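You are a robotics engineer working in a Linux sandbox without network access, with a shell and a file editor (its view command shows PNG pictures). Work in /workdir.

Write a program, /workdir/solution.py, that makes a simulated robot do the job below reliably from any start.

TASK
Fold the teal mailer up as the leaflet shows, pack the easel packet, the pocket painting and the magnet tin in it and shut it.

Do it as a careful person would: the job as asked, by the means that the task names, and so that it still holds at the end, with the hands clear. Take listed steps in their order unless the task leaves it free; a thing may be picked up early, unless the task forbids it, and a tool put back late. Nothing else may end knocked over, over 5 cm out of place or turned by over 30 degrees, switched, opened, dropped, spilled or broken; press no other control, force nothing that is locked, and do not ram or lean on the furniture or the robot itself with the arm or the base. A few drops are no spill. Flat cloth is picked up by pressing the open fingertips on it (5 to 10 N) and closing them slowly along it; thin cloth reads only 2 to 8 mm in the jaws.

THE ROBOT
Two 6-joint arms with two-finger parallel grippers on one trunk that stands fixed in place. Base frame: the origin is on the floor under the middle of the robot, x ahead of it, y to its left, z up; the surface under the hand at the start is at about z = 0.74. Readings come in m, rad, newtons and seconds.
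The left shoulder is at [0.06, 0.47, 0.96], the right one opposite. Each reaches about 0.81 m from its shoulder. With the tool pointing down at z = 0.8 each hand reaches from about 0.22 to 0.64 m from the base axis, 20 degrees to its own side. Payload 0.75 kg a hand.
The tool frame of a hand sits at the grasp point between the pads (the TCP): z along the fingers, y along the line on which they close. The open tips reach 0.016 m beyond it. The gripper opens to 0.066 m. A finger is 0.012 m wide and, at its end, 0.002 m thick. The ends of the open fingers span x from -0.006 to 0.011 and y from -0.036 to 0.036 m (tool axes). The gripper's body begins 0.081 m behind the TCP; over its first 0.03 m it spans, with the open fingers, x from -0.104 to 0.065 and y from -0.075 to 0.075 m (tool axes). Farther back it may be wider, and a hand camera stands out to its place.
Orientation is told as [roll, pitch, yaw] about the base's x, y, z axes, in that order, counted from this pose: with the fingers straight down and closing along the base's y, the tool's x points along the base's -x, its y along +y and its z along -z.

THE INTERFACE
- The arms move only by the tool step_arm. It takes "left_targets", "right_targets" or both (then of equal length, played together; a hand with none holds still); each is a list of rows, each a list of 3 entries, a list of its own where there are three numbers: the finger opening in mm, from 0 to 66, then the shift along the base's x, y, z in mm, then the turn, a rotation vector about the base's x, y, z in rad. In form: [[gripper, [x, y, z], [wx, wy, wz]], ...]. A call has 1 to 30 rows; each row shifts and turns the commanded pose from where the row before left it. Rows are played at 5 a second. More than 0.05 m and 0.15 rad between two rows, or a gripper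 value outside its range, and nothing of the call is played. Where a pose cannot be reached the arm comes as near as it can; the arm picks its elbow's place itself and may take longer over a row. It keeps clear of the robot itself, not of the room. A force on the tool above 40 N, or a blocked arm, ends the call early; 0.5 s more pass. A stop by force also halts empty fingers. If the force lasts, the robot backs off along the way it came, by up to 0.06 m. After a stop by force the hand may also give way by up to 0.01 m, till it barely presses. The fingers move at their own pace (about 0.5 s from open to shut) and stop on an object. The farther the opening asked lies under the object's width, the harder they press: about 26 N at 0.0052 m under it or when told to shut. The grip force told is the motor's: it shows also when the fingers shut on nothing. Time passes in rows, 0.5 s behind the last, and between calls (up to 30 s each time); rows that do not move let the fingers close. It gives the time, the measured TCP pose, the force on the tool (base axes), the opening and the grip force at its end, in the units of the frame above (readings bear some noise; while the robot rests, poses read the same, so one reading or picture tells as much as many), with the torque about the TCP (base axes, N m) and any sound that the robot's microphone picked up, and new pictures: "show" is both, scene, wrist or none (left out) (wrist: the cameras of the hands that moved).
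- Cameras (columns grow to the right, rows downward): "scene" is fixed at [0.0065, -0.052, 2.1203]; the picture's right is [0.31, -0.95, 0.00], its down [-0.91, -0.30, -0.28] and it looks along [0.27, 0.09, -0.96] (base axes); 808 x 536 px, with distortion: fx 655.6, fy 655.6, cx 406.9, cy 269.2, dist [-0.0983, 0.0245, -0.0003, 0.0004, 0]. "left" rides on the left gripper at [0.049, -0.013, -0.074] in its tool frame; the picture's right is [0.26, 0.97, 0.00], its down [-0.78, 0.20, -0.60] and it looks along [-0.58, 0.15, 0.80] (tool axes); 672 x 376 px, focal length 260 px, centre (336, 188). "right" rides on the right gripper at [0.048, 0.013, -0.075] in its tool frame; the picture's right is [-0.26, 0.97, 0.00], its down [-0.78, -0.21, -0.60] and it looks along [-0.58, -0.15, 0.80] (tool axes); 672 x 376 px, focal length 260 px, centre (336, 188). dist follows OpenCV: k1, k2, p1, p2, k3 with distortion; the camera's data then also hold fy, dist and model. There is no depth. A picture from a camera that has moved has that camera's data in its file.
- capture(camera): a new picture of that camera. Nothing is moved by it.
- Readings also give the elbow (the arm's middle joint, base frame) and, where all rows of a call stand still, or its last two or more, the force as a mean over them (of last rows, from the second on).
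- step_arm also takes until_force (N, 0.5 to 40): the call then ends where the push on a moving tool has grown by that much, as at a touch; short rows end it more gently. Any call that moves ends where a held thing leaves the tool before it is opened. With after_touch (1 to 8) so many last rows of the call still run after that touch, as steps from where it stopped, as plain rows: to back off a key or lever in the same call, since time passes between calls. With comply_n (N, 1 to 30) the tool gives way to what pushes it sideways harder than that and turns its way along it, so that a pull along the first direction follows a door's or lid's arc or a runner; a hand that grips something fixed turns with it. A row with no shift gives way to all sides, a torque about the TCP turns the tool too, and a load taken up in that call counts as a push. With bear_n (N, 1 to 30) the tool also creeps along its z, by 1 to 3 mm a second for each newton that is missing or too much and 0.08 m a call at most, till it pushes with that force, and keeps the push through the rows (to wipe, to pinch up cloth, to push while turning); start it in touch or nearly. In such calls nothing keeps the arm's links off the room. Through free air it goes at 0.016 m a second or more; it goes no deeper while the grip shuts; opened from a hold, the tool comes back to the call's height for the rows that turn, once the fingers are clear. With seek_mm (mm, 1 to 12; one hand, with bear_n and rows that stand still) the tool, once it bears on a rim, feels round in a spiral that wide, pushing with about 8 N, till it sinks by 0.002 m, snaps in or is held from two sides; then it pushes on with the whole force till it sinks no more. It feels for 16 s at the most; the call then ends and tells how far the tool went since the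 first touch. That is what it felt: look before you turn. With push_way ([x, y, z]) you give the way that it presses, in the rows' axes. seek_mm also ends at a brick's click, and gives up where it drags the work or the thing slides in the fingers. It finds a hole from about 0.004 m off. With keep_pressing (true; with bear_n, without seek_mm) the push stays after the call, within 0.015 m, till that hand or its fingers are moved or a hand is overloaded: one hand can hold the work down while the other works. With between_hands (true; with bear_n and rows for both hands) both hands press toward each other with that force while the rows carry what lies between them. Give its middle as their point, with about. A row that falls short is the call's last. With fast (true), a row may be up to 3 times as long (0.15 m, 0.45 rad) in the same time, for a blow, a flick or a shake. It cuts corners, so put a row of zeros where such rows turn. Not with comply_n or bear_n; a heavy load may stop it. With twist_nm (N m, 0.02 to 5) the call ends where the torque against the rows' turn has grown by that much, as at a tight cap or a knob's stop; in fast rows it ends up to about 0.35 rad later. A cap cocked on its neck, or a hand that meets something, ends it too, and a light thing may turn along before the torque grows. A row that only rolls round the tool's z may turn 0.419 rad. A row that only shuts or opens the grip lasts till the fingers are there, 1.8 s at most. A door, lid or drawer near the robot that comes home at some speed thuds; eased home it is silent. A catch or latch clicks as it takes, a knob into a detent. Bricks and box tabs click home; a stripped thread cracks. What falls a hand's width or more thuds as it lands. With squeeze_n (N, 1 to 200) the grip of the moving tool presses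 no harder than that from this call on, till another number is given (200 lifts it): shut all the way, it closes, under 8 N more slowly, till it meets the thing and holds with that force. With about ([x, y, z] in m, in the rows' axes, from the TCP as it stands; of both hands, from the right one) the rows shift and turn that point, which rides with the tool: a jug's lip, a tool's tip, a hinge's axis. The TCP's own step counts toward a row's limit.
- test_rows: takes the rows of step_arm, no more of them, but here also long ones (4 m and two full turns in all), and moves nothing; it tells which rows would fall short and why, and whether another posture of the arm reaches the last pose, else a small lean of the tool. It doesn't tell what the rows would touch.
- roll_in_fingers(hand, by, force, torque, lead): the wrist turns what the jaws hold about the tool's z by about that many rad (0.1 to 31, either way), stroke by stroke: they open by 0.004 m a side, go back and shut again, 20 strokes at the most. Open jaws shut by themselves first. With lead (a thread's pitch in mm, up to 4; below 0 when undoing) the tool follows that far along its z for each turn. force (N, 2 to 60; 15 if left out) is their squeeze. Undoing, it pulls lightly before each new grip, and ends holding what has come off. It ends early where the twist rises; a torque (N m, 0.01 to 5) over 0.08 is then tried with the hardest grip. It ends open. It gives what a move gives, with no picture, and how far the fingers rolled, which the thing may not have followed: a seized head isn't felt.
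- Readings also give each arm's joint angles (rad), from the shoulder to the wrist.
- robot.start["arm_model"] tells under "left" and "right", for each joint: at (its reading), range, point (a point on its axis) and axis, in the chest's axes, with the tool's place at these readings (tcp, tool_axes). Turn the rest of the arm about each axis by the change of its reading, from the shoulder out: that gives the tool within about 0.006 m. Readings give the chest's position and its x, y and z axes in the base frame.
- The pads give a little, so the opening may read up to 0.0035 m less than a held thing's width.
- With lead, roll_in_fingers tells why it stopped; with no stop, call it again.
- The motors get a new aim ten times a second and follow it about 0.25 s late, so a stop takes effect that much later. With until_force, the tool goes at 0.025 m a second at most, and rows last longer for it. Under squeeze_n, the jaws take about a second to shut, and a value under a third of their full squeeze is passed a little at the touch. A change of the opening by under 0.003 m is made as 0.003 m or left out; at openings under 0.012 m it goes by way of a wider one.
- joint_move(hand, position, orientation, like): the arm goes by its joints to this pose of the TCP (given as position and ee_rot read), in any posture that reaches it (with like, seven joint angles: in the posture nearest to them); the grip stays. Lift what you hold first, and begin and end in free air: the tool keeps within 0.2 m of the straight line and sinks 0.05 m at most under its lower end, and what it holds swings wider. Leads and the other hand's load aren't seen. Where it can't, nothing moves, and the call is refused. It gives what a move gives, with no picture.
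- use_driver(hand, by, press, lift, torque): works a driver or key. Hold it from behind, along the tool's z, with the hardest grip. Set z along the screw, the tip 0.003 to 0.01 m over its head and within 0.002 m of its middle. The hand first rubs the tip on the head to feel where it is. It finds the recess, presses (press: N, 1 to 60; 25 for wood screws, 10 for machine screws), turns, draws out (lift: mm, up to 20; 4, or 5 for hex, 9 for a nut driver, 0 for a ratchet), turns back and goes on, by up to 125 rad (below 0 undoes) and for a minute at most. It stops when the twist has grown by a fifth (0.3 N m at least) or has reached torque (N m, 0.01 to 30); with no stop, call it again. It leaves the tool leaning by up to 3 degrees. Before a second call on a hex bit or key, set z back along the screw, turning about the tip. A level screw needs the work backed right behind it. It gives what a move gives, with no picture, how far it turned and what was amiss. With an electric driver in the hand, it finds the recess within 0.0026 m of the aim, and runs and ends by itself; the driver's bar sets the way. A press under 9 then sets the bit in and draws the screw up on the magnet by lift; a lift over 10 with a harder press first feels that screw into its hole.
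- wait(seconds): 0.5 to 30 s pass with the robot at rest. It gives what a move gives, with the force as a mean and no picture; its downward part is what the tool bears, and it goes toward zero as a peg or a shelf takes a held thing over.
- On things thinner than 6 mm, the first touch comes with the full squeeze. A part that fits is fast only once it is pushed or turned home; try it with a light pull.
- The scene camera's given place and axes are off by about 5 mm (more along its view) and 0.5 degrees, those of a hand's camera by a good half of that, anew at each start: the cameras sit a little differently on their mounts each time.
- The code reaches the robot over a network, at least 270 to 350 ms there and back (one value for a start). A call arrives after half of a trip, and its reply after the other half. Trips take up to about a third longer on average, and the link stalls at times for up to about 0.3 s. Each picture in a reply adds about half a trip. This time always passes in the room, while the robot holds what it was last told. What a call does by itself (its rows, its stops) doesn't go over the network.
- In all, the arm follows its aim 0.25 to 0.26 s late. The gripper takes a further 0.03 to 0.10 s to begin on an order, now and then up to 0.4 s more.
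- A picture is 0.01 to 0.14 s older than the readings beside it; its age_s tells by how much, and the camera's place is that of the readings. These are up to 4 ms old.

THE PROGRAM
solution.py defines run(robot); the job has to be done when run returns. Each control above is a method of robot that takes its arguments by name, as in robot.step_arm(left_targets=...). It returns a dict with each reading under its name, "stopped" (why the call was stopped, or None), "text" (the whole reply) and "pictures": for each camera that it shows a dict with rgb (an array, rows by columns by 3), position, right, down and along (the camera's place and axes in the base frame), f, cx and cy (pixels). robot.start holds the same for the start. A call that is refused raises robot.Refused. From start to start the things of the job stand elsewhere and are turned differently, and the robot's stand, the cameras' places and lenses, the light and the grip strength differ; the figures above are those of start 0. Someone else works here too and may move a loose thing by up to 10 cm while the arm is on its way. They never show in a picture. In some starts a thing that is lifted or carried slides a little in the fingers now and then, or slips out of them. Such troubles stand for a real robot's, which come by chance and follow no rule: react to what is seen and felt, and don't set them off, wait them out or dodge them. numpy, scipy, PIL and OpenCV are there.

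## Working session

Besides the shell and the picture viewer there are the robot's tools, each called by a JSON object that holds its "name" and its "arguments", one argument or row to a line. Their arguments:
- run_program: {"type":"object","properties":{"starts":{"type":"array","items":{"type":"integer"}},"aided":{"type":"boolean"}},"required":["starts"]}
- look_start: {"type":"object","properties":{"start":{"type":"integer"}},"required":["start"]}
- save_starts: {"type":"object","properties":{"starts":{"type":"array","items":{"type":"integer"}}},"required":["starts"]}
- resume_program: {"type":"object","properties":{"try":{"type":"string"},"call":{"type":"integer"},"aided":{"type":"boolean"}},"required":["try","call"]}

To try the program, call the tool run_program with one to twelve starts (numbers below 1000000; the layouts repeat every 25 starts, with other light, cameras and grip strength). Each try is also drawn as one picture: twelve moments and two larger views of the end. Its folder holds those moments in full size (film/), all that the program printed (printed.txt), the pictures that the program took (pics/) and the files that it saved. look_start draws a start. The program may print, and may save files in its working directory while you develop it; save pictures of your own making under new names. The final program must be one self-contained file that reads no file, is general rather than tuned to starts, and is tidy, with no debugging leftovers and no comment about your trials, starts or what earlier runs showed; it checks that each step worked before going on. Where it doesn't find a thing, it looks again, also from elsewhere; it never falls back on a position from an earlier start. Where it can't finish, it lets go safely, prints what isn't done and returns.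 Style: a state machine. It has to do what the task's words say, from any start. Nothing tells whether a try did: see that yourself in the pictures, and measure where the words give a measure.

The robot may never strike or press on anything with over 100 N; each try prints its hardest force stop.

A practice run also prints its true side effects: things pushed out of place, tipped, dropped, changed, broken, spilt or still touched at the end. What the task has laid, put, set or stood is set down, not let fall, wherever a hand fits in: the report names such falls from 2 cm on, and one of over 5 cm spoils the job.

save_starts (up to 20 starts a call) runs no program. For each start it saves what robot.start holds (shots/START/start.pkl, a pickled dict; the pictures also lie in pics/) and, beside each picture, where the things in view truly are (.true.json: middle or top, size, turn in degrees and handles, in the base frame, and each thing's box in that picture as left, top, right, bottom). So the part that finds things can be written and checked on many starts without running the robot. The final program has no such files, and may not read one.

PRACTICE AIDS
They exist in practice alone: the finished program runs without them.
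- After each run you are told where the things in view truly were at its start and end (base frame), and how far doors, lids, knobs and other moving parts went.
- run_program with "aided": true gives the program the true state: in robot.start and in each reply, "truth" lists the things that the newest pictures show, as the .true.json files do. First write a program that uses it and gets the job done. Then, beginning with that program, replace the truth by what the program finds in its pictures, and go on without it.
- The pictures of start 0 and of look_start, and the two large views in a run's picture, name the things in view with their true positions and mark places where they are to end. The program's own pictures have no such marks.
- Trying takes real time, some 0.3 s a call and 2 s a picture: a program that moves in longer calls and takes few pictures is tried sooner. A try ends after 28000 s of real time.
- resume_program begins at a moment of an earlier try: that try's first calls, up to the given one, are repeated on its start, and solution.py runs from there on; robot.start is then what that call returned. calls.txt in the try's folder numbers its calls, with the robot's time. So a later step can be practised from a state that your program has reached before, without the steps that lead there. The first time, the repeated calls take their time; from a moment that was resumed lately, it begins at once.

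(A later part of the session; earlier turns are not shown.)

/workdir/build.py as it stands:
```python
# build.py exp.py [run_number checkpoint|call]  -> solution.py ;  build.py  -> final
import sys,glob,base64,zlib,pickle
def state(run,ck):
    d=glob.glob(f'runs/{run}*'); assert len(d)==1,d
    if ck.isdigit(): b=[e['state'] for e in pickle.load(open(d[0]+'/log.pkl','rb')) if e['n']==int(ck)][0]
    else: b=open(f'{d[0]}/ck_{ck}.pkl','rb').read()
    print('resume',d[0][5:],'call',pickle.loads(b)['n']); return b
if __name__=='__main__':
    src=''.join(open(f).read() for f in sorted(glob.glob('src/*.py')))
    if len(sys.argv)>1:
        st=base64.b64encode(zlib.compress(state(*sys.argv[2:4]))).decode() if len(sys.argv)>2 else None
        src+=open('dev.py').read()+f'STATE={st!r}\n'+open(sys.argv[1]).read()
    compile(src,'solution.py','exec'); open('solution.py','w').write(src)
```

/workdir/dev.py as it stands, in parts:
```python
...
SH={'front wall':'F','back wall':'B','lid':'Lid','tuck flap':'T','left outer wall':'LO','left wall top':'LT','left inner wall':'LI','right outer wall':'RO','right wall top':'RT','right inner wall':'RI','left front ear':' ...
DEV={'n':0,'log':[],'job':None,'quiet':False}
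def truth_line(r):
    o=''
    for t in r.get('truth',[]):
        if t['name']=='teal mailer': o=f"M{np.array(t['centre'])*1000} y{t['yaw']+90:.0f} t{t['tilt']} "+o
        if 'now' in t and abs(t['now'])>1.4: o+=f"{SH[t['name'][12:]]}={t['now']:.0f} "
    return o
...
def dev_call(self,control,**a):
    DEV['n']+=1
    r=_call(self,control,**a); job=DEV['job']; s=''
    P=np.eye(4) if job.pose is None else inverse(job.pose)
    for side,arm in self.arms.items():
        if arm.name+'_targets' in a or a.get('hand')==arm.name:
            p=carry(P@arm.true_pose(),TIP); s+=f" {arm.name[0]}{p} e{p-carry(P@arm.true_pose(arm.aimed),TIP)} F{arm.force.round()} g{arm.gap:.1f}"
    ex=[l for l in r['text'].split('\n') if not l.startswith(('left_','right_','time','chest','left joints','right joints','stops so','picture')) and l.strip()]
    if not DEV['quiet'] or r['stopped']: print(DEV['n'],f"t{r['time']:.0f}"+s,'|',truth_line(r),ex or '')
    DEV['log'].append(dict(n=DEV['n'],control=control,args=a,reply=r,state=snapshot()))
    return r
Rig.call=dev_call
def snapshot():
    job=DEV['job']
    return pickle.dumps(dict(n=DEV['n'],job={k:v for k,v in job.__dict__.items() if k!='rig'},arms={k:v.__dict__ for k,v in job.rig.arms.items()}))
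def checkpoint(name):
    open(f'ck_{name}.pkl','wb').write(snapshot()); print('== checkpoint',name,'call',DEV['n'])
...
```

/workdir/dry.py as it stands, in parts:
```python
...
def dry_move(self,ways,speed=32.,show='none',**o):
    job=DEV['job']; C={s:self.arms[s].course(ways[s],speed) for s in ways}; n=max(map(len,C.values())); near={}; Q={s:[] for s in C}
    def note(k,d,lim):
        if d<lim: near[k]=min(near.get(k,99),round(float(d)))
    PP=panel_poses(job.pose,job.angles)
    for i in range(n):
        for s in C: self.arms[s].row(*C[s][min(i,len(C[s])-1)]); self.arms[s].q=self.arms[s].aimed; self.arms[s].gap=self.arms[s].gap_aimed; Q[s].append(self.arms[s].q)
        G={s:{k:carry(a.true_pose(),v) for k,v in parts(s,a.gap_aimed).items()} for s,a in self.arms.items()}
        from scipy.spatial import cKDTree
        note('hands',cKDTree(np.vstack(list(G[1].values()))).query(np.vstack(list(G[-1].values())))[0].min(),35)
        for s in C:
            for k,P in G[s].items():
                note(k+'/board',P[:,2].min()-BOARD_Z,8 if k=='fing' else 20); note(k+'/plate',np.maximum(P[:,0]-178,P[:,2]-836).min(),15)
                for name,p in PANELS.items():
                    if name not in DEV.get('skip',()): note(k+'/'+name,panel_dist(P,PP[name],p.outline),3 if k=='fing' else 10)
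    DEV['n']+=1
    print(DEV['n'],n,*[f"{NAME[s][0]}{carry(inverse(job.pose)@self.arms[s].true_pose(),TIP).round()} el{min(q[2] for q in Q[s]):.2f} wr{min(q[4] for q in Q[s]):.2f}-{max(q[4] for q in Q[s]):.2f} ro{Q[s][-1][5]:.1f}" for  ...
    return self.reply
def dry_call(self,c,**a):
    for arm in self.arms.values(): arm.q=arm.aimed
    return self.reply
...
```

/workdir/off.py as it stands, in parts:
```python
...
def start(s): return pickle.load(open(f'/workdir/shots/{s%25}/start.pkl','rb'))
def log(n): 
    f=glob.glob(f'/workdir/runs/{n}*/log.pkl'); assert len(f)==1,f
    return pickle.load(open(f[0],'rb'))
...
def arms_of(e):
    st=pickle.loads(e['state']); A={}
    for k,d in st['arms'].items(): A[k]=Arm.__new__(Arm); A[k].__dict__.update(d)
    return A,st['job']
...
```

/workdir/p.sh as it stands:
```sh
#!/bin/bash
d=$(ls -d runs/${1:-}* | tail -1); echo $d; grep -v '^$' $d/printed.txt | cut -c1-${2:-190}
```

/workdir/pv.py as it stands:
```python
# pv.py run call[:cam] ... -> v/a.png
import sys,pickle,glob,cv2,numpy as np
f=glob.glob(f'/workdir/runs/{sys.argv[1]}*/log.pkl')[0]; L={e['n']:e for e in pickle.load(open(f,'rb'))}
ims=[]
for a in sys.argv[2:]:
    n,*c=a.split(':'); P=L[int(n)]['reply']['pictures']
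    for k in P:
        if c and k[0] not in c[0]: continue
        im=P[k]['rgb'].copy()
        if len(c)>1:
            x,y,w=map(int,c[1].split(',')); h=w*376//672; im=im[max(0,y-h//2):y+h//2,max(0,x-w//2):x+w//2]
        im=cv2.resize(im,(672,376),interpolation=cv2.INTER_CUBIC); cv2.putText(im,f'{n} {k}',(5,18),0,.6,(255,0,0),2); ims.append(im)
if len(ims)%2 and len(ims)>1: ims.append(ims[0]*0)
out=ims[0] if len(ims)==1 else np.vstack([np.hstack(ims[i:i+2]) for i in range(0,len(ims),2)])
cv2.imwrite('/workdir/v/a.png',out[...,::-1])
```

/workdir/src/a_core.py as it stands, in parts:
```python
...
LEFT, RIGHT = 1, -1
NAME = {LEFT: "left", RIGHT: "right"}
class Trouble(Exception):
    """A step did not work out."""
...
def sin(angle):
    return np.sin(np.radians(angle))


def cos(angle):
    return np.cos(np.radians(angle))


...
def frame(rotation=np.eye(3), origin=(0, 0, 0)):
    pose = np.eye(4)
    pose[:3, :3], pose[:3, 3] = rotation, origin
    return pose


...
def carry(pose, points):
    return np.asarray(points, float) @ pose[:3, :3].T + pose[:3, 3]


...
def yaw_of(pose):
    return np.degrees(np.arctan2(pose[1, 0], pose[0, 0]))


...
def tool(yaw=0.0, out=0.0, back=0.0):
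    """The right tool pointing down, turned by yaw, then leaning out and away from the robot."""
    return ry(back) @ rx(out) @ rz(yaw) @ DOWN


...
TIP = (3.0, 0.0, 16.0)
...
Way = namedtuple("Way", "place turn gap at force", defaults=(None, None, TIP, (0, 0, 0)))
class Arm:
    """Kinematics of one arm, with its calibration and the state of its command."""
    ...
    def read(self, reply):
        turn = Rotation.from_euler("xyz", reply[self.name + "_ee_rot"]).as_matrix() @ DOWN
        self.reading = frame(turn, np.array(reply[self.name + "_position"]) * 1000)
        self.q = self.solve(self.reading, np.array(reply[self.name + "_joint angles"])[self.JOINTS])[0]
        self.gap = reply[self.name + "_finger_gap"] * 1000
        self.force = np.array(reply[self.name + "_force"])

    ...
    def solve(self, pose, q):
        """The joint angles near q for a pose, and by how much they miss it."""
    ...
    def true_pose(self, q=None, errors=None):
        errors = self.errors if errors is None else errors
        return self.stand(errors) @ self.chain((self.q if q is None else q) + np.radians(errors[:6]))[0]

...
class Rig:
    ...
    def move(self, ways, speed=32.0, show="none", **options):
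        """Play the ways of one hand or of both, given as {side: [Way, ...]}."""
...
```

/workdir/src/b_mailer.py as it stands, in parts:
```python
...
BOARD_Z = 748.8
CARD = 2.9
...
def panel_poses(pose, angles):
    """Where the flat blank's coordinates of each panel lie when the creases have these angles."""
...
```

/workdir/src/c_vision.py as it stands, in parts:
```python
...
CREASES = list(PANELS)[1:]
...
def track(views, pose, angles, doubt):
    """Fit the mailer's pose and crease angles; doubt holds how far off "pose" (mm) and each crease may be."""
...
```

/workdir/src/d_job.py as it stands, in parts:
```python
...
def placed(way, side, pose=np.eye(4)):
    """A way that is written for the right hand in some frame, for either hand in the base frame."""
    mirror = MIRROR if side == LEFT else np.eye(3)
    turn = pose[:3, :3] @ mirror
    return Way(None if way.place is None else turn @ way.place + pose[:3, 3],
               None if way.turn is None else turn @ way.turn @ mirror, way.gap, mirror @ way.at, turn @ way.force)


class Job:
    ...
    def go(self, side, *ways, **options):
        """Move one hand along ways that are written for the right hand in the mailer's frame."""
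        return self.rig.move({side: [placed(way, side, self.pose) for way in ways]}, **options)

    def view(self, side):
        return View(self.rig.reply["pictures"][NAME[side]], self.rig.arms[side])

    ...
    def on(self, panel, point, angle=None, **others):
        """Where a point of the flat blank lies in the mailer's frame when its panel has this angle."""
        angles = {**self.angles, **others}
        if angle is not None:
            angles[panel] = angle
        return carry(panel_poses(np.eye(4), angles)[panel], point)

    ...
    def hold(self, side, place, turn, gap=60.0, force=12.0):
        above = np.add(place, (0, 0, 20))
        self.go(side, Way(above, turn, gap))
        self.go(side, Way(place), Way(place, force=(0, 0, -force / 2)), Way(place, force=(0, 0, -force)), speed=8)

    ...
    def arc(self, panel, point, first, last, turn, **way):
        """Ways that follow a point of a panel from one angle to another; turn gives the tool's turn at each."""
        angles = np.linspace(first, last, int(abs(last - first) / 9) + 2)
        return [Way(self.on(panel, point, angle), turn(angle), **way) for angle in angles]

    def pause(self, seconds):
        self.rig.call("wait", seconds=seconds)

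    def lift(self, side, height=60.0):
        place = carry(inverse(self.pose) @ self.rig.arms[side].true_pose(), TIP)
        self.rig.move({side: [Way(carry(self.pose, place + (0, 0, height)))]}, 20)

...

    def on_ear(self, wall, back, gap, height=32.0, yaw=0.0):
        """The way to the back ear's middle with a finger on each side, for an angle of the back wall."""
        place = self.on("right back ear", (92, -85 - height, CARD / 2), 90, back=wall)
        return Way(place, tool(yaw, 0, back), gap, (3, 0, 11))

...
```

View /workdir/v/a.png

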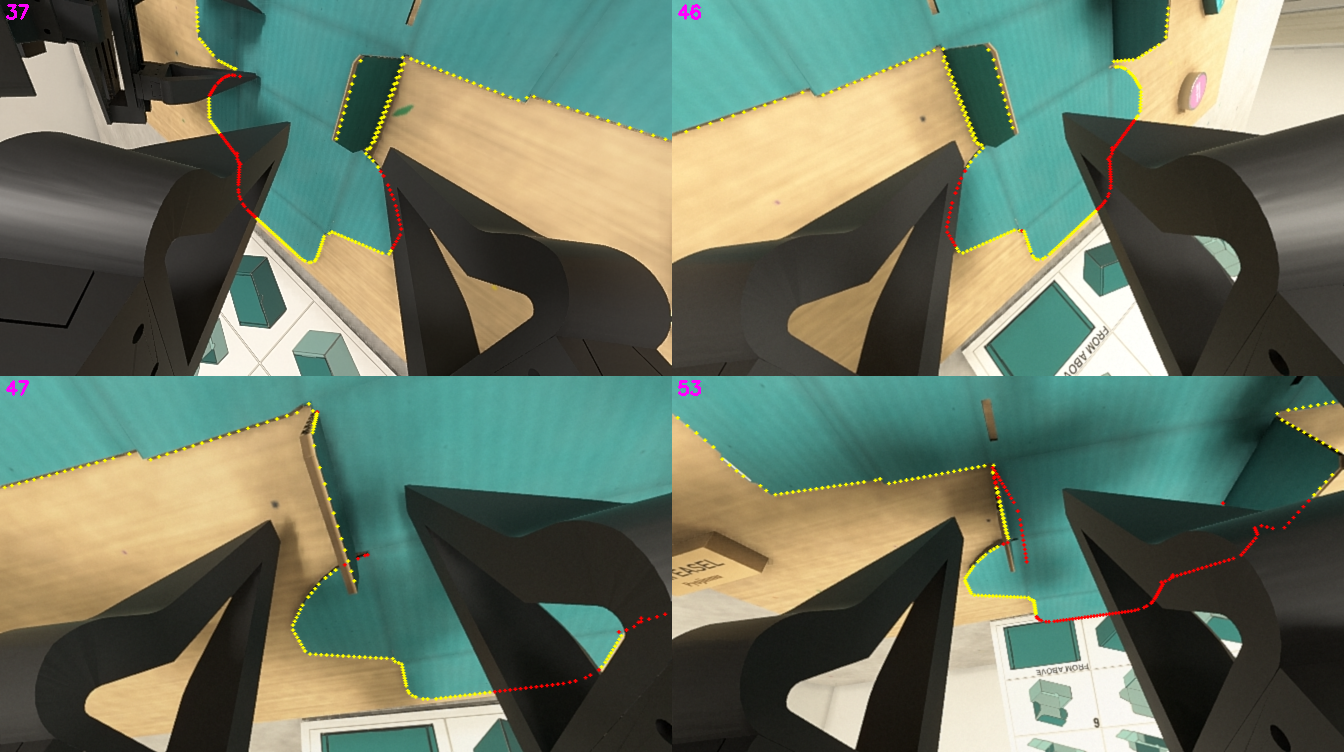

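```bash
cd /workdir && python - <<'EOF'
s=open('src/d_job.py').read()
s=s[:s.index("    def on_ear")]+'''    def look(self, pose=2.0, **doubts):
        """Update the mailer's state from the newest pictures; tells how well each part is known."""
        views = [self.view(side) for side in NAME if NAME[side] in self.rig.reply["pictures"]]
        doubt = {**dict.fromkeys(CREASES, 1.5), "pose": pose, **doubts}
        self.pose, self.angles, doubt = track(views, self.pose, self.angles, doubt)
        return doubt

    def swing_back(self, side, target, lean, yaw=0.0, point=(92, -117)):
        """Pinch the standing back ear and turn the back wall by it."""
        def grip(wall, gap, rise=0.0):
            turn = tool(yaw, 0, lean - wall + self.angles["back"])
            place = self.on("right back ear", (*point, CARD / 2), 90, back=wall)
            return Way(place - rise * turn[:, 2], turn, gap, (3, 0, 11))

        self.go(side, grip(self.angles["back"], 50, 60), show="wrist")
        self.look(back=4)
        first = self.angles["back"]
        self.go(side, grip(first, 50), speed=15)
        self.go(side, grip(first, 0), squeeze_n=15)
        self.go(side, *[grip(wall, 0) for wall in np.linspace(first, target, 12)], speed=7, show="wrist")
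        return grip

    def raise_back(self, side):
        for _ in range(3):
            first = self.angles["back"]
            lean = min(15, 5 + first / 2)
            target = min(88, first + lean + 47)
            grip = self.swing_back(side, target, lean)
            self.pause(3)
            rest = 0.62 * (target - 18)
            self.go(side, *[grip(wall, 0) for wall in np.linspace(target, rest, 4)], speed=10)
            self.go(side, grip(rest, 50), squeeze_n=200)
            self.go(side, grip(rest, 50, 60), Way((60, -130, 110), tool(0, 20, -10)), show="wrist")
            self.angles["back"] = rest
            self.look(back=8, lid=4)
            if self.angles["back"] > 38:
                return
        raise Trouble("the back wall does not stay up")

    def both(self, *ways, pose=None, **options):
        pose = self.pose if pose is None else pose
        return self.rig.move({side: [placed(way, side, pose) for way in ways] for side in NAME}, **options)

    def drag(self, goal):
        place, press = np.array([0, -125, CARD]), (0, 0, -7)
        self.both(Way(place + (0, 0, 90), tool(90, 20), 60), Way(place + (0, 0, 20)))
        self.both(Way(place), Way(place, force=press), speed=8)
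        self.both(Way(place, force=press), Way(place, force=press), Way(place), pose=goal, speed=8)
        self.pose = goal
        self.both(Way(place + (0, 0, 20)), Way((-10, -150, 120), tool(70, 20)), show="wrist")
        self.look(pose=8)

    def raise_front(self, side):
        edge, finger, down = np.array([-123, 60, 1.0]), (6, 15, 16), np.array([0, 0, -3.0])
        self.go(side, Way(edge + (-8, 0, 15), tool(90, 20, -10), 30, finger))
        self.go(side, Way(edge - (8, 0, 0), at=finger), Way(edge - (8, 0, 0), at=finger, force=down), speed=6)
        self.go(side, Way(edge, at=finger, force=down + (2, 0, 0)), Way(edge, at=finger, force=down + (5.5, 0, 0)), speed=3)

        def way(angle):
            place = self.on("front", edge + (np.interp(angle, [30, 60], [0, 14]), 0, 0), angle)
            lean = np.interp(angle, [10, 30, 45, 120], [-10, -3, -12, -32])
            push = np.interp(angle, [30, 55], [5.5, 0])
            return Way(place, tool(90, 20, lean), at=finger, force=push * np.array([cos(angle), 0, -sin(angle)]))

        self.go(side, *map(way, range(0, 31, 4)), speed=6)
        self.go(side, *map(way, range(32, 61, 4)), speed=6, show="wrist")
        self.go(side, *map(way, np.linspace(66, 155, 12)), speed=10, show="wrist")
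        self.pause(3)
        self.go(side, *map(way, np.linspace(140, 70, 5)), Way((-90, 0, 110)), Way((-70, -150, 110), tool(70, 20)), show="wrist")
        self.angles["front"] = 90
        self.look(front=10)

    def fold_front_ear(self, side):
        ear, point = "right front ear", (-61.5, -125, -3.5)

        def turn(angle):
            return tool(0, 25, np.interp(angle, [60, 120], [-25, 15]))

        self.go(side, Way((-85, -150, 90), turn(0), 0), Way((-85, -135, 12)))
        self.go(side, *self.arc(ear, point, -10, 155, turn), speed=7, show="wrist")
        self.pause(3)
        self.go(side, *self.arc(ear, point, 155, 60, turn)[::2], Way((-20, -140, 100), tool(20, 20, -15), 60), show="wrist")
        self.angles[NAME[side] + " front ear"] = 90
        self.look(front=4, **{NAME[side] + " front ear": 10})
'''
open('src/d_job.py','w').write(s)
s=open('dev.py').read()
s=s.replace("def snapshot():",'''AB={k:''.join(w[0].upper() for w in k.split()) for k in CREASES}; AB.update(lid='Lid',flap='T')
_look=Job.look
def dev_look(self,*a,**k):
    if DEV.get('dry'): return dict.fromkeys(CREASES+['pose'],0.5)
    d=_look(self,*a,**k)
    print('   see',self.pose[:2,3],f"y{yaw_of(self.pose):.1f}",*[f"{AB[c]}={self.angles[c]:.0f}"+(f"~{d[c]:.0f}" if d[c]>2 else '') for c in CREASES if abs(self.angles[c])>3 or c in k])
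    return d
Job.look=dev_look
def snapshot():''')
s=s.replace("p=carry(P@arm.true_pose(),TIP); s+=f\" {arm.name[0]}{p} e{p-carry(P@arm.true_pose(arm.aimed),TIP)} F{arm.force.round()} g{arm.gap:.1f}\"",
 "p=carry(P@arm.true_pose(),TIP); s+=f\" {arm.name[0]}{I3(p)} e{I3(p-carry(P@arm.true_pose(arm.aimed),TIP))} F{I3(arm.force)} g{arm.gap:.1f}\"")
s=s.replace("def truth_line(r):","def I3(v): return '('+','.join(str(int(round(x))) for x in v)+')'\ndef truth_line(r):")
s=s.replace("""o=f"M{np.array(t['centre'])*1000} y{t['yaw']+90:.0f} t{t['tilt']} "+o
        if 'now' in t and abs(t['now'])>1.4: o+=f"{SH[t['name'][12:]]}={t['now']:.0f} \"""","""o=f"M{I3(np.array(t['centre'][:2])*1000)}y{t['yaw']+90:.0f}"+(f" TILT{t['tilt']} " if t['tilt'] else ' ')+o
        if 'now' in t and abs(t['now']-DEV.setdefault('last',{}).get(t['name'],0))>1.4: o+=f"{SH[t['name'][12:]]}={t['now']:.0f} "; DEV['last'][t['name']]=t['now']""")
open('dev.py','w').write(s)
EOF
cat > e.py <<'EOF'
def experiment(job):
    job.raise_back(RIGHT)
    checkpoint('back')
    job.lift(LEFT,90)
    job.drag(frame(origin=(395,-25,BOARD_Z)))
    checkpoint('drag')
    job.hold(LEFT,(0,-148,CARD),tool(90,35),60,16)
    job.raise_front(RIGHT)
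    checkpoint('front')
    job.fold_front_ear(RIGHT)
    checkpoint('rfe')
EOF
cat > d.sh <<'EOF'
#!/bin/bash
python build.py e.py $1 $2 && python dry.py | grep -v 'ro-\?[0-9.]* $' | cut -c1-230
EOF
chmod +x d.sh; ./d.sh 022 ears
```

```text
resume 022_start22 call 46
49 1 r[ 92. -85.  28.] el1.17 wr1.20-1.20 ro0.8 {'fing/right back ear': 2}
50 12 r[ 56. -85.  48.] el1.17 wr0.67-1.20 ro2.2 {'fing/right back ear': 2, 'hands': 27}
51 7 r[ 79. -85.  40.] el1.55 wr0.67-0.80 ro1.1 {'hands': 26}
53 6 r[  60. -130.  110.] el1.56 wr0.63-0.93 ro0.5 {'hands': 29}
56 1 r[ 77. -85.  40.] el1.05 wr1.40-1.40 ro0.7 {'fing/right back ear': 1}
57 12 r[ 30. -85.  40.] el1.05 wr0.67-1.40 ro2.3 {'fing/right back ear': 1, 'hands': 26}
58 10 r[ 63. -85.  45.] el1.44 wr0.67-0.99 ro0.9 {'hands': 25}
== back
== drag
68 8 r[-116.   63.   20.] el1.53 wr0.52-0.77 ro-0.4 {'rail/plate': 11}
69 4 r[-116.   63.    5.] el1.53 wr0.49-0.51 ro-0.4 {'rail/plate': 9}
70 4 r[-108.   63.    5.] el1.52 wr0.49-0.50 ro-0.4 {'rail/plate': 11}
73 12 r[ 8. 63. 34.] el1.41 wr0.45-0.57 ro-0.0 {'hands': 18}
74 13 r[ -70. -150.  110.] el1.43 wr0.46-0.72 ro-0.8 {'hands': 28}
== front
Traceback (most recent call last):
  File "<string>", line 871, in run
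  File "<string>", line 891, in experiment
  File "<string>", line 817, in fold_front_ear
  File "<string>", line 652, in go
  File "/workdir/dry.py", line 22, in dry_move
    job=DEV['job']; C={s:self.arms[s].course(ways[s],speed) for s in ways}; n=max(map(len,C.values())); near={}; Q={s:[] for s in C}
                         ~~~~~~~~~~~~~~~~~~~^^^^^^^^^^^^^^^
  File "<string>", line 200, in course
  File "<string>", line 183, in joints_for
Trouble: a pose is out of the right arm's reach
```

```bash
cd /workdir && cat > t2.py <<'EOF'
exec(open('/workdir/off.py').read())
a=Arm(RIGHT,start(22))
def q(p,T,x=395,y=0):
    P=frame(T,np.add(p,(x,y,BOARD_Z))-T@TIP); best=None
    for q3 in (0,1,-1,2,-2):
        qq,m=a.solve(P,np.array([.8,0,1.6,q3,1.,0]))
        if m<.1 and qq[4]>0: qq[[3,5]]=(qq[[3,5]]+np.pi)%(2*np.pi)-np.pi; return qq
if __name__=='__main__':
    print(a.range)
    for p,o,b in [((-85,-150,90),25,-25),((-85,-135,12),25,-25),((-60,-125,9),0,-25),((-28,-113,9),18,-18),((-28,-113,9),25,-25),((-14,-88,9),25,0),((-37,-49,9),25,15)]: print(p,o,b,q(p,tool(0,o,b)))
EOF
python t2.py
```

```text
[[-3.05  3.05]
 [-1.82  1.22]
 [ 0.03  3.11]
 [-3.05  3.05]
 [-1.83  2.2 ]
 [-3.05  3.05]]
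(-85, -150, 90) 25 -25 [ 0.93  0.12  2.34 -0.61  0.09  1.43]
(-85, -135, 12) 25 -25 [ 0.96  0.4   2.31 -2.75  0.19 -2.69]
(-60, -125, 9) 0 -25 [ 1.07  0.53  1.93 -0.73  0.59  1.67]
(-28, -113, 9) 18 -18 [ 0.87  0.51  1.98 -0.11  0.21  0.92]
(-28, -113, 9) 25 -25 [ 0.86  0.5   2.1  -2.92  0.07 -2.61]
(-14, -88, 9) 25 0 [0.73 0.63 1.73 0.63 0.57 0.23]
(-37, -49, 9) 25 15 [0.75 0.76 1.5  0.66 0.87 0.38]
```

```bash
cd /workdir && python - <<'EOF'
s=open('src/d_job.py').read()
s=s.replace("return tool(0, 25, np.interp(angle, [60, 120], [-25, 15]))","return tool(0, np.interp(angle, [20, 70], [0, 25]), np.interp(angle, [20, 70, 120], [-25, 0, 15]))")
s=s.replace("tool(20, 20, -15), 60)","tool(0, 15, 10), 60)")
open('src/d_job.py','w').write(s)
s=open('dry.py').read()
s=s.replace("    DEV['n']+=1\n","    DEV['n']+=1\n    note('WRIST%',100*min(q[4] for s in C for q in Q[s]),33); note('ELBOW%',100*min(q[2] for s in C for q in Q[s]),55)\n")
open('dry.py','w').write(s)
EOF
./d.sh 022 ears | tail -5
```

```text
74 13 r[ -70. -150.  110.] el1.43 wr0.46-0.72 ro-0.8 {'hands': 28}
== front
76 23 r[-33. -51.   9.] el1.56 wr0.38-0.88 ro0.3 {'fing/right front ear': 0, 'd405/right wing': 7}
77 10 r[ -20. -140.  100.] el1.56 wr0.53-1.04 ro0.5 {'d405/right wing': 7}
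== rfe
```

```bash
cd /workdir && sed -i 's/\[-25, 0, 15\]/[-25, 0, 11]/' src/d_job.py && ./d.sh 022 ears | tail -3; ls runs | tail -2
```

```text
== front
76 23 r[-33. -51.   9.] el1.61 wr0.38-0.80 ro0.3 {'fing/right front ear': 0}
== rfe
021_start22
022_start22
```

{"name": "resume_program", "arguments": {
  "try": "022_start22",
  "call": 46,
  "aided": true
}}

```text
start 22: the program ran to its end; ended at 187 s after 24 calls; force stops 0; side effects: order box is still touched; picture: runs/023_start22/film.png
truly, at the start (base frame, m): teal mailer middle [0.333, -0.018, 0.75], turned -90.0 degrees; easel packet middle [0.39, -0.38, 0.757], turned 93.0 degrees; teal mailer inside top [0.337, -0.018, 0.752], turned -90.0 degrees; pocket painting middle [0.419, 0.272, 0.757], turned -141.0 degrees; magnet tin middle [0.556, 0.252, 0.757], turned -159.0 degrees; teal mailer right wall top middle [0.334, -0.179, 0.75], turned to -0.0 degrees (shut 90.0, open 0.0); teal mailer right outer wall middle [0.334, -0.141, 0.75], turned to 0.0 degrees (shut 90.0, open 0.0); teal mailer right inner wall middle [0.335, -0.216, 0.75], turned to -0.0 degrees (shut 90.0, open 0.0); teal mailer right back ear middle [0.421, -0.126, 0.75], turned to 0.0 degrees (shut 90.0, open 0.0); teal mailer right front ear middle [0.247, -0.128, 0.75], turned to -0.0 degrees (shut 90.0, open 0.0); teal mailer right lid wing middle [0.509, -0.119, 0.75], turned to 0.0 degrees (shut 90.0, open 0.0); teal mailer back wall middle [0.422, -0.017, 0.75], turned to -0.0 degrees (shut 90.0, open 0.0); packing board middle [0.413, -0.017, 0.744], turned -90.0 degrees; teal mailer left inner wall middle [0.331, 0.18, 0.75], turned to -0.0 degrees (shut 90.0, open 0.0); teal mailer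 left wall top middle [0.332, 0.143, 0.75], turned to -0.0 degrees (shut 90.0, open 0.0); teal mailer left outer wall middle [0.332, 0.105, 0.75], turned to 0.0 degrees (shut 90.0, open 0.0)
truly, at the end (base frame, m): teal mailer middle [0.324, -0.027, 0.75], turned -96.0 degrees; easel packet middle [0.391, -0.38, 0.757], turned 93.0 degrees; pocket painting middle [0.419, 0.271, 0.757], turned -141.0 degrees; magnet tin middle [0.556, 0.251, 0.757], turned -159.0 degrees; teal mailer left outer wall middle [0.337, 0.095, 0.751], turned to 0.7 degrees (shut 90.0, open 0.0); teal mailer left front ear middle [0.249, 0.09, 0.751], turned to 1.4 degrees (shut 90.0, open 0.0); teal mailer front wall middle [0.236, -0.018, 0.751], turned to 0.2 degrees (shut 90.0, open 0.0); teal mailer right back ear middle [0.392, -0.121, 0.784], turned to 89.3 degrees (shut 90.0, open 0.0); teal mailer left back ear middle [0.411, 0.049, 0.784], turned to 88.8 degrees (shut 90.0, open 0.0); teal mailer left wall top middle [0.342, 0.132, 0.751], turned to -0.0 degrees (shut 90.0, open 0.0); packing board middle [0.413, -0.018, 0.744], turned -89.0 degrees; teal mailer back wall middle [0.41, -0.037, 0.761], turned to 18.3 degrees (shut 90.0, open 0.0); teal mailer right lid wing middle [0.481, -0.148, 0.788], turned to 0.0 degrees (shut 90.0, open 0.0); teal mailer right outer wall middle [0.311, -0.15, 0.751], turned to 0.2 degrees (shut 90.0, open 0.0); teal mailer left inner wall middle [0.346, 0.169, 0.752], turned to -0.0 degrees (shut 90.0, open 0.0); teal mailer right wall top middle [0.306, -0.187, 0.751], turned to -0.2 degrees (shut 90.0, open 0.0)
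truly, parts that move: teal mailer right wall top turns from 90 (shut) to 0 (open) degrees: -0 at the start, -0.2 to -0 on the way, -0.2 at the end; teal mailer right outer wall turns from 90 (shut) to 0 (open) degrees: 0 at the start, 0 to 0.2 on the way, 0.2 at the end; teal mailer right inner wall turns from 90 (shut) to 0 (open) degrees: -0 at the start, -0 to -0 on the way, -0 at the end; teal mailer right back ear turns from 90 (shut) to 0 (open) degrees: 0 at the start, 0 to 158.1 on the way, 89.3 at the end; teal mailer right front ear turns from 90 (shut) to 0 (open) degrees: -0 at the start, -0 to -0 on the way, -0 at the end; teal mailer right lid wing turns from 90 (shut) to 0 (open) degrees: 0 at the start, 0 to 0 on the way, 0 at the end; teal mailer back wall turns from 90 (shut) to 0 (open) degrees: -0 at the start, -0 to 49.6 on the way, 18.3 at the end; teal mailer left inner wall turns from 90 (shut) to 0 (open) degrees: -0 at the start, -0 to -0 on the way, -0 at the end
)y-6  
70 t186 r(60,-130,109) e(0,0,-1) F(4,3,-2) g50.2 | M(324,-27)y-6  
   see [326.  -31.3] y-6.6 B=18 Lid=-0 LBE=89 RBE=89
Traceback (most recent call last):
  File "solution.py", line 871, in run
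    try: experiment(job)
         ~~~~~~~~~~^^^^^
  File "solution.py", line 883, in experiment
    job.raise_back(RIGHT)
    ~~~~~~~~~~~~~~^^^^^^^
  File "solution.py", line 775, in raise_back
    raise Trouble("the back wall does not stay up")
<run_path>.Trouble: the back wall does not stay up
```

```bash
cd /workdir && ./p.sh
```

```text
runs/023_start22
47 t125 r(97,-85,88) e(1,0,0) F(-5,-6,-1) g49.8 | M(333,-20)y1 RBe=92 LBe=91  
   see [336.3 -23.8] y0.5 B=-0 LBE=90 RBE=90
48 t127 r(91,-86,27) e(0,-1,-1) F(1,0,2) g49.8 | M(333,-20)y1  
49 t131 r(90,-86,24) e(-2,-1,-4) F(-1,-2,0) g2.1 | M(333,-20)y1 RBe=89  
50 t135 r(58,-90,44) e(2,-5,-4) F(2,1,1) g2.3 | M(330,-23)y-2 B=43  
51 t139 | M(330,-23)y-2  
52 t141 r(79,-90,35) e(0,-5,-6) F(-4,-5,-2) g2.3 | M(331,-22)y-1 TILT1 B=13  
53 t142 r(80,-88,35) e(1,-3,-5) F(-2,-2,0) g49.9 | M(331,-22)y-1  
54 t144 r(61,-131,109) e(1,-1,-1) F(4,4,-1) g49.9 | M(331,-22)y-1  
   see [333.  -26.2] y-1.3 B=13 Lid=1 LBE=90 RBE=90
55 t146 r(97,-87,95) e(2,-2,0) F(-5,-6,1) g49.9 | M(331,-22)y-1  
   see [334.  -26.9] y-1.1 B=13 LBE=90 RBE=90
56 t148 r(83,-86,36) e(0,-1,0) F(0,1,2) g49.9 | M(331,-22)y-1  
57 t152 r(79,-85,32) e(-4,0,-4) F(-3,-3,1) g2.1 | M(331,-23)y-1  
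58 t155 r(48,-92,44) e(8,-7,-1) F(4,0,1) g2.4 | M(325,-26)y-5 B=47  
59 t159 | M(325,-26)y-5 LBe=90  
60 t162 r(73,-90,39) e(3,-5,-5) F(-3,-5,-2) g2.4 | M(328,-25)y-4 TILT2 LO=2 LFe=2 B=14  
61 t163 r(73,-87,41) e(3,-2,-3) F(-1,-2,-1) g50.0 | M(328,-25)y-3 B=16  
62 t165 r(60,-132,110) e(0,-2,0) F(3,4,-1) g50.0 | M(328,-25)y-3  
   see [330.  -28.8] y-3.6 B=15 Lid=0 LBE=89 RBE=90
63 t167 r(97,-86,96) e(2,-1,0) F(-5,-4,0) g50.0 | M(328,-25)y-3  
   see [330.9 -29.5] y-3.4 B=15 LBE=89 RBE=90
64 t169 r(82,-86,35) e(1,-1,-2) F(1,1,1) g50.0 | M(328,-25)y-3  
65 t173 r(81,-86,34) e(-1,-1,-3) F(-1,0,2) g2.2 | M(328,-25)y-4  
66 t176 r(50,-90,46) e(13,-5,3) F(5,0,5) g2.3 | M(323,-28)y-7 B=50  
67 t180 | M(323,-28)y-7  
68 t183 r(72,-91,40) e(4,-6,-4) F(-2,-5,-3) g2.4 | M(324,-28)y-7 TILT1 B=18  
69 t184 r(71,-88,42) e(3,-3,-3) F(-2,-3,1) g50.2 | M(324,-27)y-6  
70 t186 r(60,-130,109) e(0,0,-1) F(4,3,-2) g50.2 | M(324,-27)y-6  
   see [326.  -31.3] y-6.6 B=18 Lid=-0 LBE=89 RBE=89
Traceback (most recent call last):
  File "solution.py", line 871, in run
    try: experiment(job)
         ~~~~~~~~~~^^^^^
  File "solution.py", line 883, in experiment
    job.raise_back(RIGHT)
    ~~~~~~~~~~~~~~^^^^^^^
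  File "solution.py", line 775, in raise_back
    raise Trouble("the back wall does not stay up")
<run_path>.Trouble: the back wall does not stay up
```

```bash
cd /workdir && python pv.py 023 50 66 && python - <<'EOF'
exec(open('/workdir/off.py').read())
for e in log('023'):
    if e['n'] in (48,49,50,52,56,57,58,60,64,65,66):
        A,j=arms_of(e); a=A[RIGHT]; z=a.true_pose()[:3,2]; za=a.true_pose(a.aimed)[:3,2]
        print(e['n'],np.degrees(np.arctan2(-z[0],-z[2])).round(1),np.degrees(np.arctan2(-za[0],-za[2])).round(1),np.degrees(a.q-a.aimed),e['reply']['right_gripper_force'],e['reply']['right_moment'])
EOF
```

```text
48 4.8 5.0 [ 0.02 -0.09  0.4  -0.23 -0.32  0.32] 0.2 [-0.07, 0.0, -0.07]
49 5.2 5.0 [ 0.02  0.18  0.57  0.22 -0.58 -0.39] 17.0 [0.12, -0.17, -0.04]
50 -47.1 -47.2 [-0.58  0.21  0.54 -0.65 -0.29  0.76] 16.4 [0.17, 0.27, -0.05]
52 -16.2 -16.3 [-0.17  0.43  0.45 -0.57 -0.13  0.53] 17.2 [0.05, -0.18, -0.15]
56 11.4 11.3 [-0.1  -0.09  0.24  0.09 -0.07  0.33] 0.0 [-0.08, -0.03, -0.05]
57 12.2 11.3 [ 0.06  0.22  0.6   0.61 -0.16 -0.32] 17.1 [0.13, -0.03, -0.05]
58 -47.0 -46.9 [-1.17  0.23 -0.08 -0.1   0.29  0.3 ] 16.4 [0.14, 0.23, -0.1]
60 -8.8 -8.8 [-0.49  0.5   0.13 -0.57 -0.07  0.31] 15.4 [0.0, -0.24, -0.18]
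64 12.7 12.6 [-0.24  0.22  0.02  0.09 -0.08  0.03] 0.0 [-0.06, -0.01, -0.02]
65 12.7 12.6 [-0.07  0.17  0.34  0.2  -0.44  0.01] 16.8 [-0.01, 0.02, -0.04]
66 -47.5 -46.8 [-1.65  0.04 -0.42 -0.67  0.3   0.13] 15.9 [0.12, 0.14, -0.04]
```

View /workdir/v/a.png

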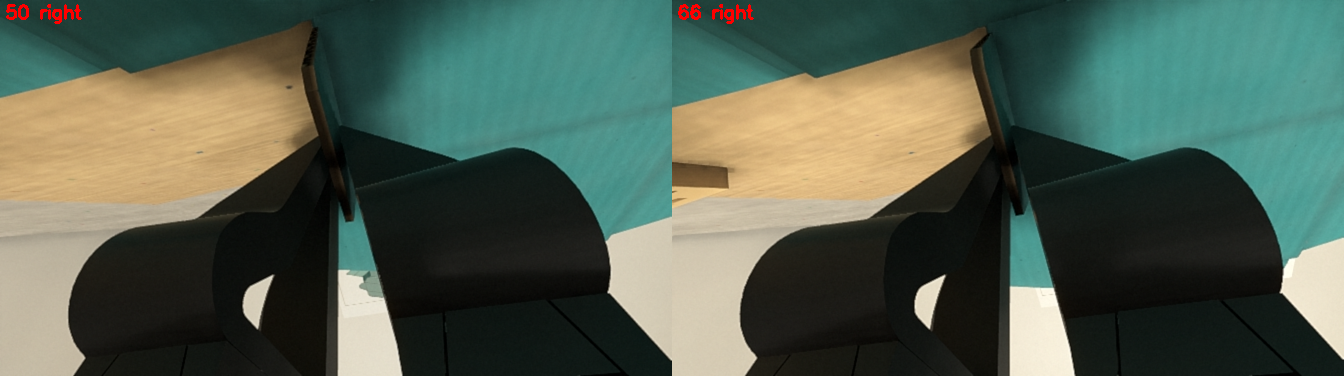

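```bash
cd /workdir && python - <<'EOF'
s=open('dry.py').read()
s=s.replace("""    PP=panel_poses(job.pose,job.angles)
    for i in range(n):
""","""    seq=DEV.pop('seq',None) or [job.angles]
    if list(ways)==[LEFT]: seq=[{**job.angles,**{k.replace('right','left'):v for k,v in a.items() if v!=job.angles[k]}} for a in seq]
    for i in range(n):
        PP=panel_poses(job.pose,seq[min(len(seq)-1,int((i+.5)/n*len(seq)))])
""")
s=s.replace("def dry_call(","""_on=Job.on
def dry_on(self,panel,point,angle=None,**o):
    DEV.setdefault('seq',[]).append({**self.angles,**o,**({} if angle is None else {panel:angle})}); return _on(self,panel,point,angle,**o)
Job.on=dry_on
def dry_call(""")
open('dry.py','w').write(s)
s=open('src/d_job.py').read()
s=s.replace("self.go(side, grip(first, 0), squeeze_n=15)","self.go(side, grip(first, 0))").replace(", squeeze_n=200","")
s=s.replace("self.look(back=8, lid=4)","self.look(pose=5, back=8, lid=4)").replace("0.62 * (target - 18)","0.6 * (target - 20)").replace("point=(92, -117)","point=(78, -119)")
open('src/d_job.py','w').write(s)
EOF
cat > e.py <<'EOF'
def experiment(job):
    job.lift(LEFT,40); job.go(LEFT,Way((-20,-180,110),tool(70,20)))
    job.raise_back(RIGHT)
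    checkpoint('back')
    job.drag(frame(origin=(395,-25,BOARD_Z)))
    checkpoint('drag')
    job.hold(LEFT,(0,-148,CARD),tool(90,35),60,16)
    job.raise_front(RIGHT)
    checkpoint('front')
    job.fold_front_ear(RIGHT)
    checkpoint('rfe')
EOF
./d.sh 022 ears
```

```text
resume 022_start22 call 46
53 7 r[ 67. -85.  37.] el1.57 wr0.66-0.81 ro1.1 {'fing/right back ear': 1}
58 1 r[ 64. -85.  37.] el1.13 wr1.35-1.35 ro0.7 {'fing/right back ear': 1}
59 12 r[ 28. -85.  27.] el1.13 wr0.66-1.35 ro2.3 {'fing/right back ear': 1}
60 10 r[ 53. -85.  38.] el1.46 wr0.66-0.98 ro0.9 {'fing/right back ear': 1}
64 4 r[ 52. -85.  38.] el1.09 wr1.33-1.46 ro0.7 {'d405/lid': 6, 'd405/flap': 4}
65 1 r[ 52. -85.  38.] el1.19 wr1.33-1.33 ro0.7 {'fing/right back ear': 1, 'd405/lid': 6, 'd405/flap': 4}
66 12 r[ 24. -85.  23.] el1.19 wr0.65-1.33 ro2.0 {'fing/right back ear': 1, 'd405/lid': 6, 'd405/flap': 4}
67 10 r[ 49. -85.  38.] el1.28 wr0.64-1.23 ro0.7 {'fing/right back ear': 1, 'd405/lid': 1, 'd405/flap': 0, 'd405/right wing': 1}
68 1 r[ 49. -85.  38.] el1.28 wr1.23-1.23 ro0.7 {'d405/lid': 6, 'd405/flap': 4}
== back
== drag
76 8 r[-116.   63.   20.] el1.53 wr0.52-0.77 ro-0.4 {'rail/plate': 11}
77 4 r[-116.   63.    5.] el1.53 wr0.49-0.51 ro-0.4 {'rail/plate': 9}
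78 4 r[-108.   63.    5.] el1.52 wr0.49-0.50 ro-0.4 {'rail/plate': 11}
81 12 r[ 8. 63. 34.] el1.41 wr0.45-0.57 ro-0.0 {'hands': 18}
82 13 r[ -70. -150.  110.] el1.43 wr0.46-0.72 ro-0.8 {'hands': 28}
== front
84 23 r[-33. -51.   9.] el1.61 wr0.38-0.80 ro0.3 {'fing/right front ear': 0}
85 10 r[ -20. -140.  100.] el1.61 wr0.53-1.04 ro0.5 {'fing/right front ear': 0}
== rfe
```

```bash
cd /workdir && sed -i 's|lean = min(15, 5 + first / 2)|lean = min(15, 5 + first / 2, 42 - first)|; s|self.angles\["back"\] > 38|self.angles["back"] > 35|' src/d_job.py && ./d.sh 022 ears | grep -c d405
```

```text
0
```

{"name": "resume_program", "arguments": {
  "try": "022_start22",
  "call": 46,
  "aided": true
}}

```text
start 22: the program ran to its end; ended at 218 s after 36 calls; force stops 0; side effects: order box left side is still touched; picture: runs/024_start22/film.png
truly, at the start (base frame, m): teal mailer middle [0.333, -0.018, 0.75], turned -90.0 degrees; easel packet middle [0.39, -0.38, 0.757], turned 93.0 degrees; teal mailer inside top [0.337, -0.018, 0.752], turned -90.0 degrees; pocket painting middle [0.419, 0.272, 0.757], turned -141.0 degrees; magnet tin middle [0.556, 0.252, 0.757], turned -159.0 degrees; teal mailer right wall top middle [0.334, -0.179, 0.75], turned to -0.0 degrees (shut 90.0, open 0.0); teal mailer right outer wall middle [0.334, -0.141, 0.75], turned to 0.0 degrees (shut 90.0, open 0.0); teal mailer right inner wall middle [0.335, -0.216, 0.75], turned to -0.0 degrees (shut 90.0, open 0.0); teal mailer right back ear middle [0.421, -0.126, 0.75], turned to 0.0 degrees (shut 90.0, open 0.0); teal mailer right front ear middle [0.247, -0.128, 0.75], turned to -0.0 degrees (shut 90.0, open 0.0); teal mailer right lid wing middle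 [0.509, -0.119, 0.75], turned to 0.0 degrees (shut 90.0, open 0.0); teal mailer back wall middle [0.422, -0.017, 0.75], turned to -0.0 degrees (shut 90.0, open 0.0); packing board middle [0.413, -0.017, 0.744], turned -90.0 degrees; teal mailer left inner wall middle [0.331, 0.18, 0.75], turned to -0.0 degrees (shut 90.0, open 0.0); teal mailer left wall top middle [0.332, 0.143, 0.75], turned to -0.0 degrees (shut 90.0, open 0.0); teal mailer left outer wall middle [0.332, 0.105, 0.75], turned to 0.0 degrees (shut 90.0, open 0.0)
truly, at the end (base frame, m): teal mailer middle [0.397, -0.022, 0.751], turned -89.0 degrees; easel packet middle [0.444, -0.382, 0.757], turned 93.0 degrees; teal mailer inside top [0.401, -0.022, 0.752], turned -89.0 degrees; pocket painting middle [0.473, 0.27, 0.757], turned -141.0 degrees; magnet tin middle [0.61, 0.25, 0.757], turned -159.0 degrees; teal mailer left wall top middle [0.395, 0.138, 0.75], turned to 0.6 degrees (shut 90.0, open 0.0); teal mailer left outer wall middle [0.395, 0.101, 0.75], turned to -0.0 degrees (shut 90.0, open 0.0); teal mailer left inner wall middle [0.394, 0.176, 0.751], turned to -0.0 degrees (shut 90.0, open 0.0); teal mailer left back ear middle [0.46, 0.063, 0.79], turned to 90.8 degrees (shut 90.0, open 0.0); teal mailer left front ear middle [0.308, 0.085, 0.751], turned to 0.5 degrees (shut 90.0, open 0.0); teal mailer right wall top middle [0.399, -0.183, 0.751], turned to 0.3 degrees (shut 90.0, open 0.0); teal mailer right outer wall middle [0.399, -0.145, 0.751], turned to 0.0 degrees (shut 90.0, open 0.0); teal mailer right back ear middle [0.463, -0.107, 0.79], turned to 89.3 degrees (shut 90.0, open 0.0); teal mailer right inner wall middle [0.4, -0.22, 0.751], turned to 0.0 degrees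 (shut 90.0, open 0.0); teal mailer right front ear middle [0.311, -0.133, 0.75], turned to 0.0 degrees (shut 90.0, open 0.0); teal mailer left lid wing middle [0.543, 0.082, 0.827], turned to 0.0 degrees (shut 90.0, open 0.0)
truly, parts that move: teal mailer right wall top turns from 90 (shut) to 0 (open) degrees: -0 at the start, -0 to 0.3 on the way, 0.3 at the end; teal mailer right outer wall turns from 90 (shut) to 0 (open) degrees: 0 at the start, 0 to 0.1 on the way, 0 at the end; teal mailer right inner wall turns from 90 (shut) to 0 (open) degrees: -0 at the start, -0 to -0 on the way, 0 at the end; teal mailer right back ear turns from 90 (shut) to 0 (open) degrees: 0 at the start, 0 to 91.5 on the way, 89.3 at the end; teal mailer right front ear turns from 90 (shut) to 0 (open) degrees: -0 at the start, -0 to 0.1 on the way, 0 at the end; teal mailer right lid wing turns from 90 (shut) to 0 (open) degrees: 0 at the start, 0 to 0 on the way, 0 at the end; teal mailer back wall turns from 90 (shut) to 0 (open) degrees: -0 at the start, -0 to 85.5 on the way, 39.3 at the end; teal mailer left inner wall turns from 90 (shut) to 0 (open) degrees: -0 at the start, -0 to -0 on the way, -0 at the end
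 M(396,-22)y1  
77 t198 | M(396,-22)y1  
78 t202 r(-71,-149,106) e(-1,1,-4) F(3,4,-2) g30.5 | M(396,-22)y1  
   see [397.5 -25. ] y0.1 F=90~10 B=38 LBE=90 RBE=90
== checkpoint front call 78
79 t206 r(-82,-135,10) e(3,0,-2) F(-2,-3,2) g0.0 | M(396,-22)y1  
80 t211 r(-32,-52,6) e(1,-1,-3) F(4,3,-3) g0.0 | M(397,-22)y1  
81 t215 | M(397,-22)y1  
82 t218 r(-19,-140,102) e(1,0,2) F(0,0,-3) g60.0 | M(397,-22)y1  
   see [398.7 -26.8] y0.5 F=90~4 B=38 LBE=91 RFE=90~10 RBE=89
== checkpoint rfe call 82
```

```bash
cd /workdir && ./p.sh
```

```text
runs/024_start22
47 t124 l(-17,47,47) e(1,-1,1) F(0,0,-3) g49.9 | M(333,-19)y1 RBe=92 LBe=91  
48 t126 l(-21,181,110) e(-1,1,0) F(2,-3,-1) g49.9 | M(333,-19)y1  
49 t128 r(84,-85,90) e(1,0,0) F(-5,-4,0) g49.8 | M(333,-19)y1  
   see [335.8 -22.9] y0.4 B=-0 LBE=90 RBE=90
50 t130 r(77,-87,29) e(-1,-2,-2) F(1,1,2) g49.8 | M(333,-19)y1  
51 t132 r(77,-86,28) e(-1,-1,-2) F(1,0,5) g1.8 | M(333,-20)y1 RBe=89  
52 t135 r(47,-87,37) e(1,-2,-1) F(1,1,5) g1.8 | M(334,-21)y-1 B=52  
53 t139 | M(334,-21)y-1  
54 t141 r(68,-85,36) e(2,0,-1) F(-4,-3,1) g1.8 | M(334,-20)y1 TILT4 B=23  
55 t143 r(68,-85,35) e(1,0,-1) F(-2,-3,1) g49.9 | M(334,-20)y1  
56 t145 r(61,-129,110) e(1,1,0) F(5,4,0) g49.9 | M(334,-20)y1  
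   see [335.5 -23.2] y0.3 B=22 Lid=1 LBE=90 RBE=90
57 t147 r(80,-87,95) e(2,-2,0) F(-6,-5,0) g49.9 | M(334,-20)y1  
   see [336.1 -23.9] y0.4 B=22 LBE=90 RBE=90
58 t149 r(61,-87,37) e(-1,-2,0) F(0,0,2) g49.9 | M(334,-20)y1  
59 t151 r(60,-87,35) e(-2,-2,-2) F(-2,-1,2) g1.8 | M(334,-22)y0  
60 t154 r(28,-88,24) e(2,-3,-1) F(0,0,4) g1.8 | M(336,-23)y-1 B=85  
61 t158 | M(336,-23)y-1  
62 t161 r(52,-84,37) e(1,1,-1) F(-4,-4,1) g1.8 | M(335,-20)y1 B=40  
63 t162 r(52,-84,37) e(0,1,-1) F(-2,-3,2) g50.5 | M(335,-19)y0  
64 t164 r(60,-130,110) e(0,0,0) F(3,5,-1) g50.5 | M(335,-19)y0  
   see [336.6 -22.4] y0.2 B=39 Lid=1 LBE=90 RBE=90
== checkpoint back call 64
65 t169 l(-1,128,19) e(-1,3,-4) F(0,0,2) g60.0 r(-1,-127,19) e(-1,-2,-4) F(1,1,2) g60.5 | M(335,-19)y0  
66 t171 l(-1,127,4) e(-1,2,2) F(-4,7,23) g59.5 r(-1,-126,6) e(-1,-1,3) F(-7,-9,24) g60.4 | M(335,-19)y0  
67 t174 l(59,124,5) e(0,2,2) F(-6,6,8) g59.8 r(58,-127,6) e(0,1,3) F(-7,-5,10) g59.8 | M(393,-20)y0  
68 t176 l(-11,150,118) e(-1,0,-2) F(4,-4,-1) g60.0 r(-9,-148,120) e(1,2,0) F(-1,1,-4) g60.5 | M(393,-20)y0  
   see [394.9 -23.8] y0.2 B=39 LBE=90 RBE=90
== checkpoint drag call 68
69 t178 l(-3,150,20) e(-3,2,-3) F(1,-1,2) g60.0 | M(393,-20)y0  
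70 t180 l(1,147,6) e(1,-1,3) F(-6,5,24) g60.2 | M(394,-21)y0  
71 t183 r(-117,62,17) e(0,0,-2) F(-3,-4,2) g30.5 | M(394,-21)y0  
72 t184 r(-114,64,7) e(3,1,3) F(-2,-6,10) g30.5 | M(394,-21)y0  
73 t186 r(-105,66,7) e(3,3,2) F(-7,-6,8) g31.2 | M(394,-21)y0  
74 t188 r(-79,56,35) e(21,-7,0) F(-2,-2,0) g30.5 | M(395,-22)y1  
75 t191 r(-64,63,54) e(4,1,0) F(0,-1,0) g30.5 | M(396,-22)y1  
76 t194 r(7,64,33) e(-1,1,-1) F(-3,-5,2) g30.5 | M(396,-22)y1  
77 t198 | M(396,-22)y1  
78 t202 r(-71,-149,106) e(-1,1,-4) F(3,4,-2) g30.5 | M(396,-22)y1  
   see [397.5 -25. ] y0.1 F=90~10 B=38 LBE=90 RBE=90
== checkpoint front call 78
79 t206 r(-82,-135,10) e(3,0,-2) F(-2,-3,2) g0.0 | M(396,-22)y1  
80 t211 r(-32,-52,6) e(1,-1,-3) F(4,3,-3) g0.0 | M(397,-22)y1  
81 t215 | M(397,-22)y1  
82 t218 r(-19,-140,102) e(1,0,2) F(0,0,-3) g60.0 | M(397,-22)y1  
   see [398.7 -26.8] y0.5 F=90~4 B=38 LBE=91 RFE=90~10 RBE=89
== checkpoint rfe call 82
```

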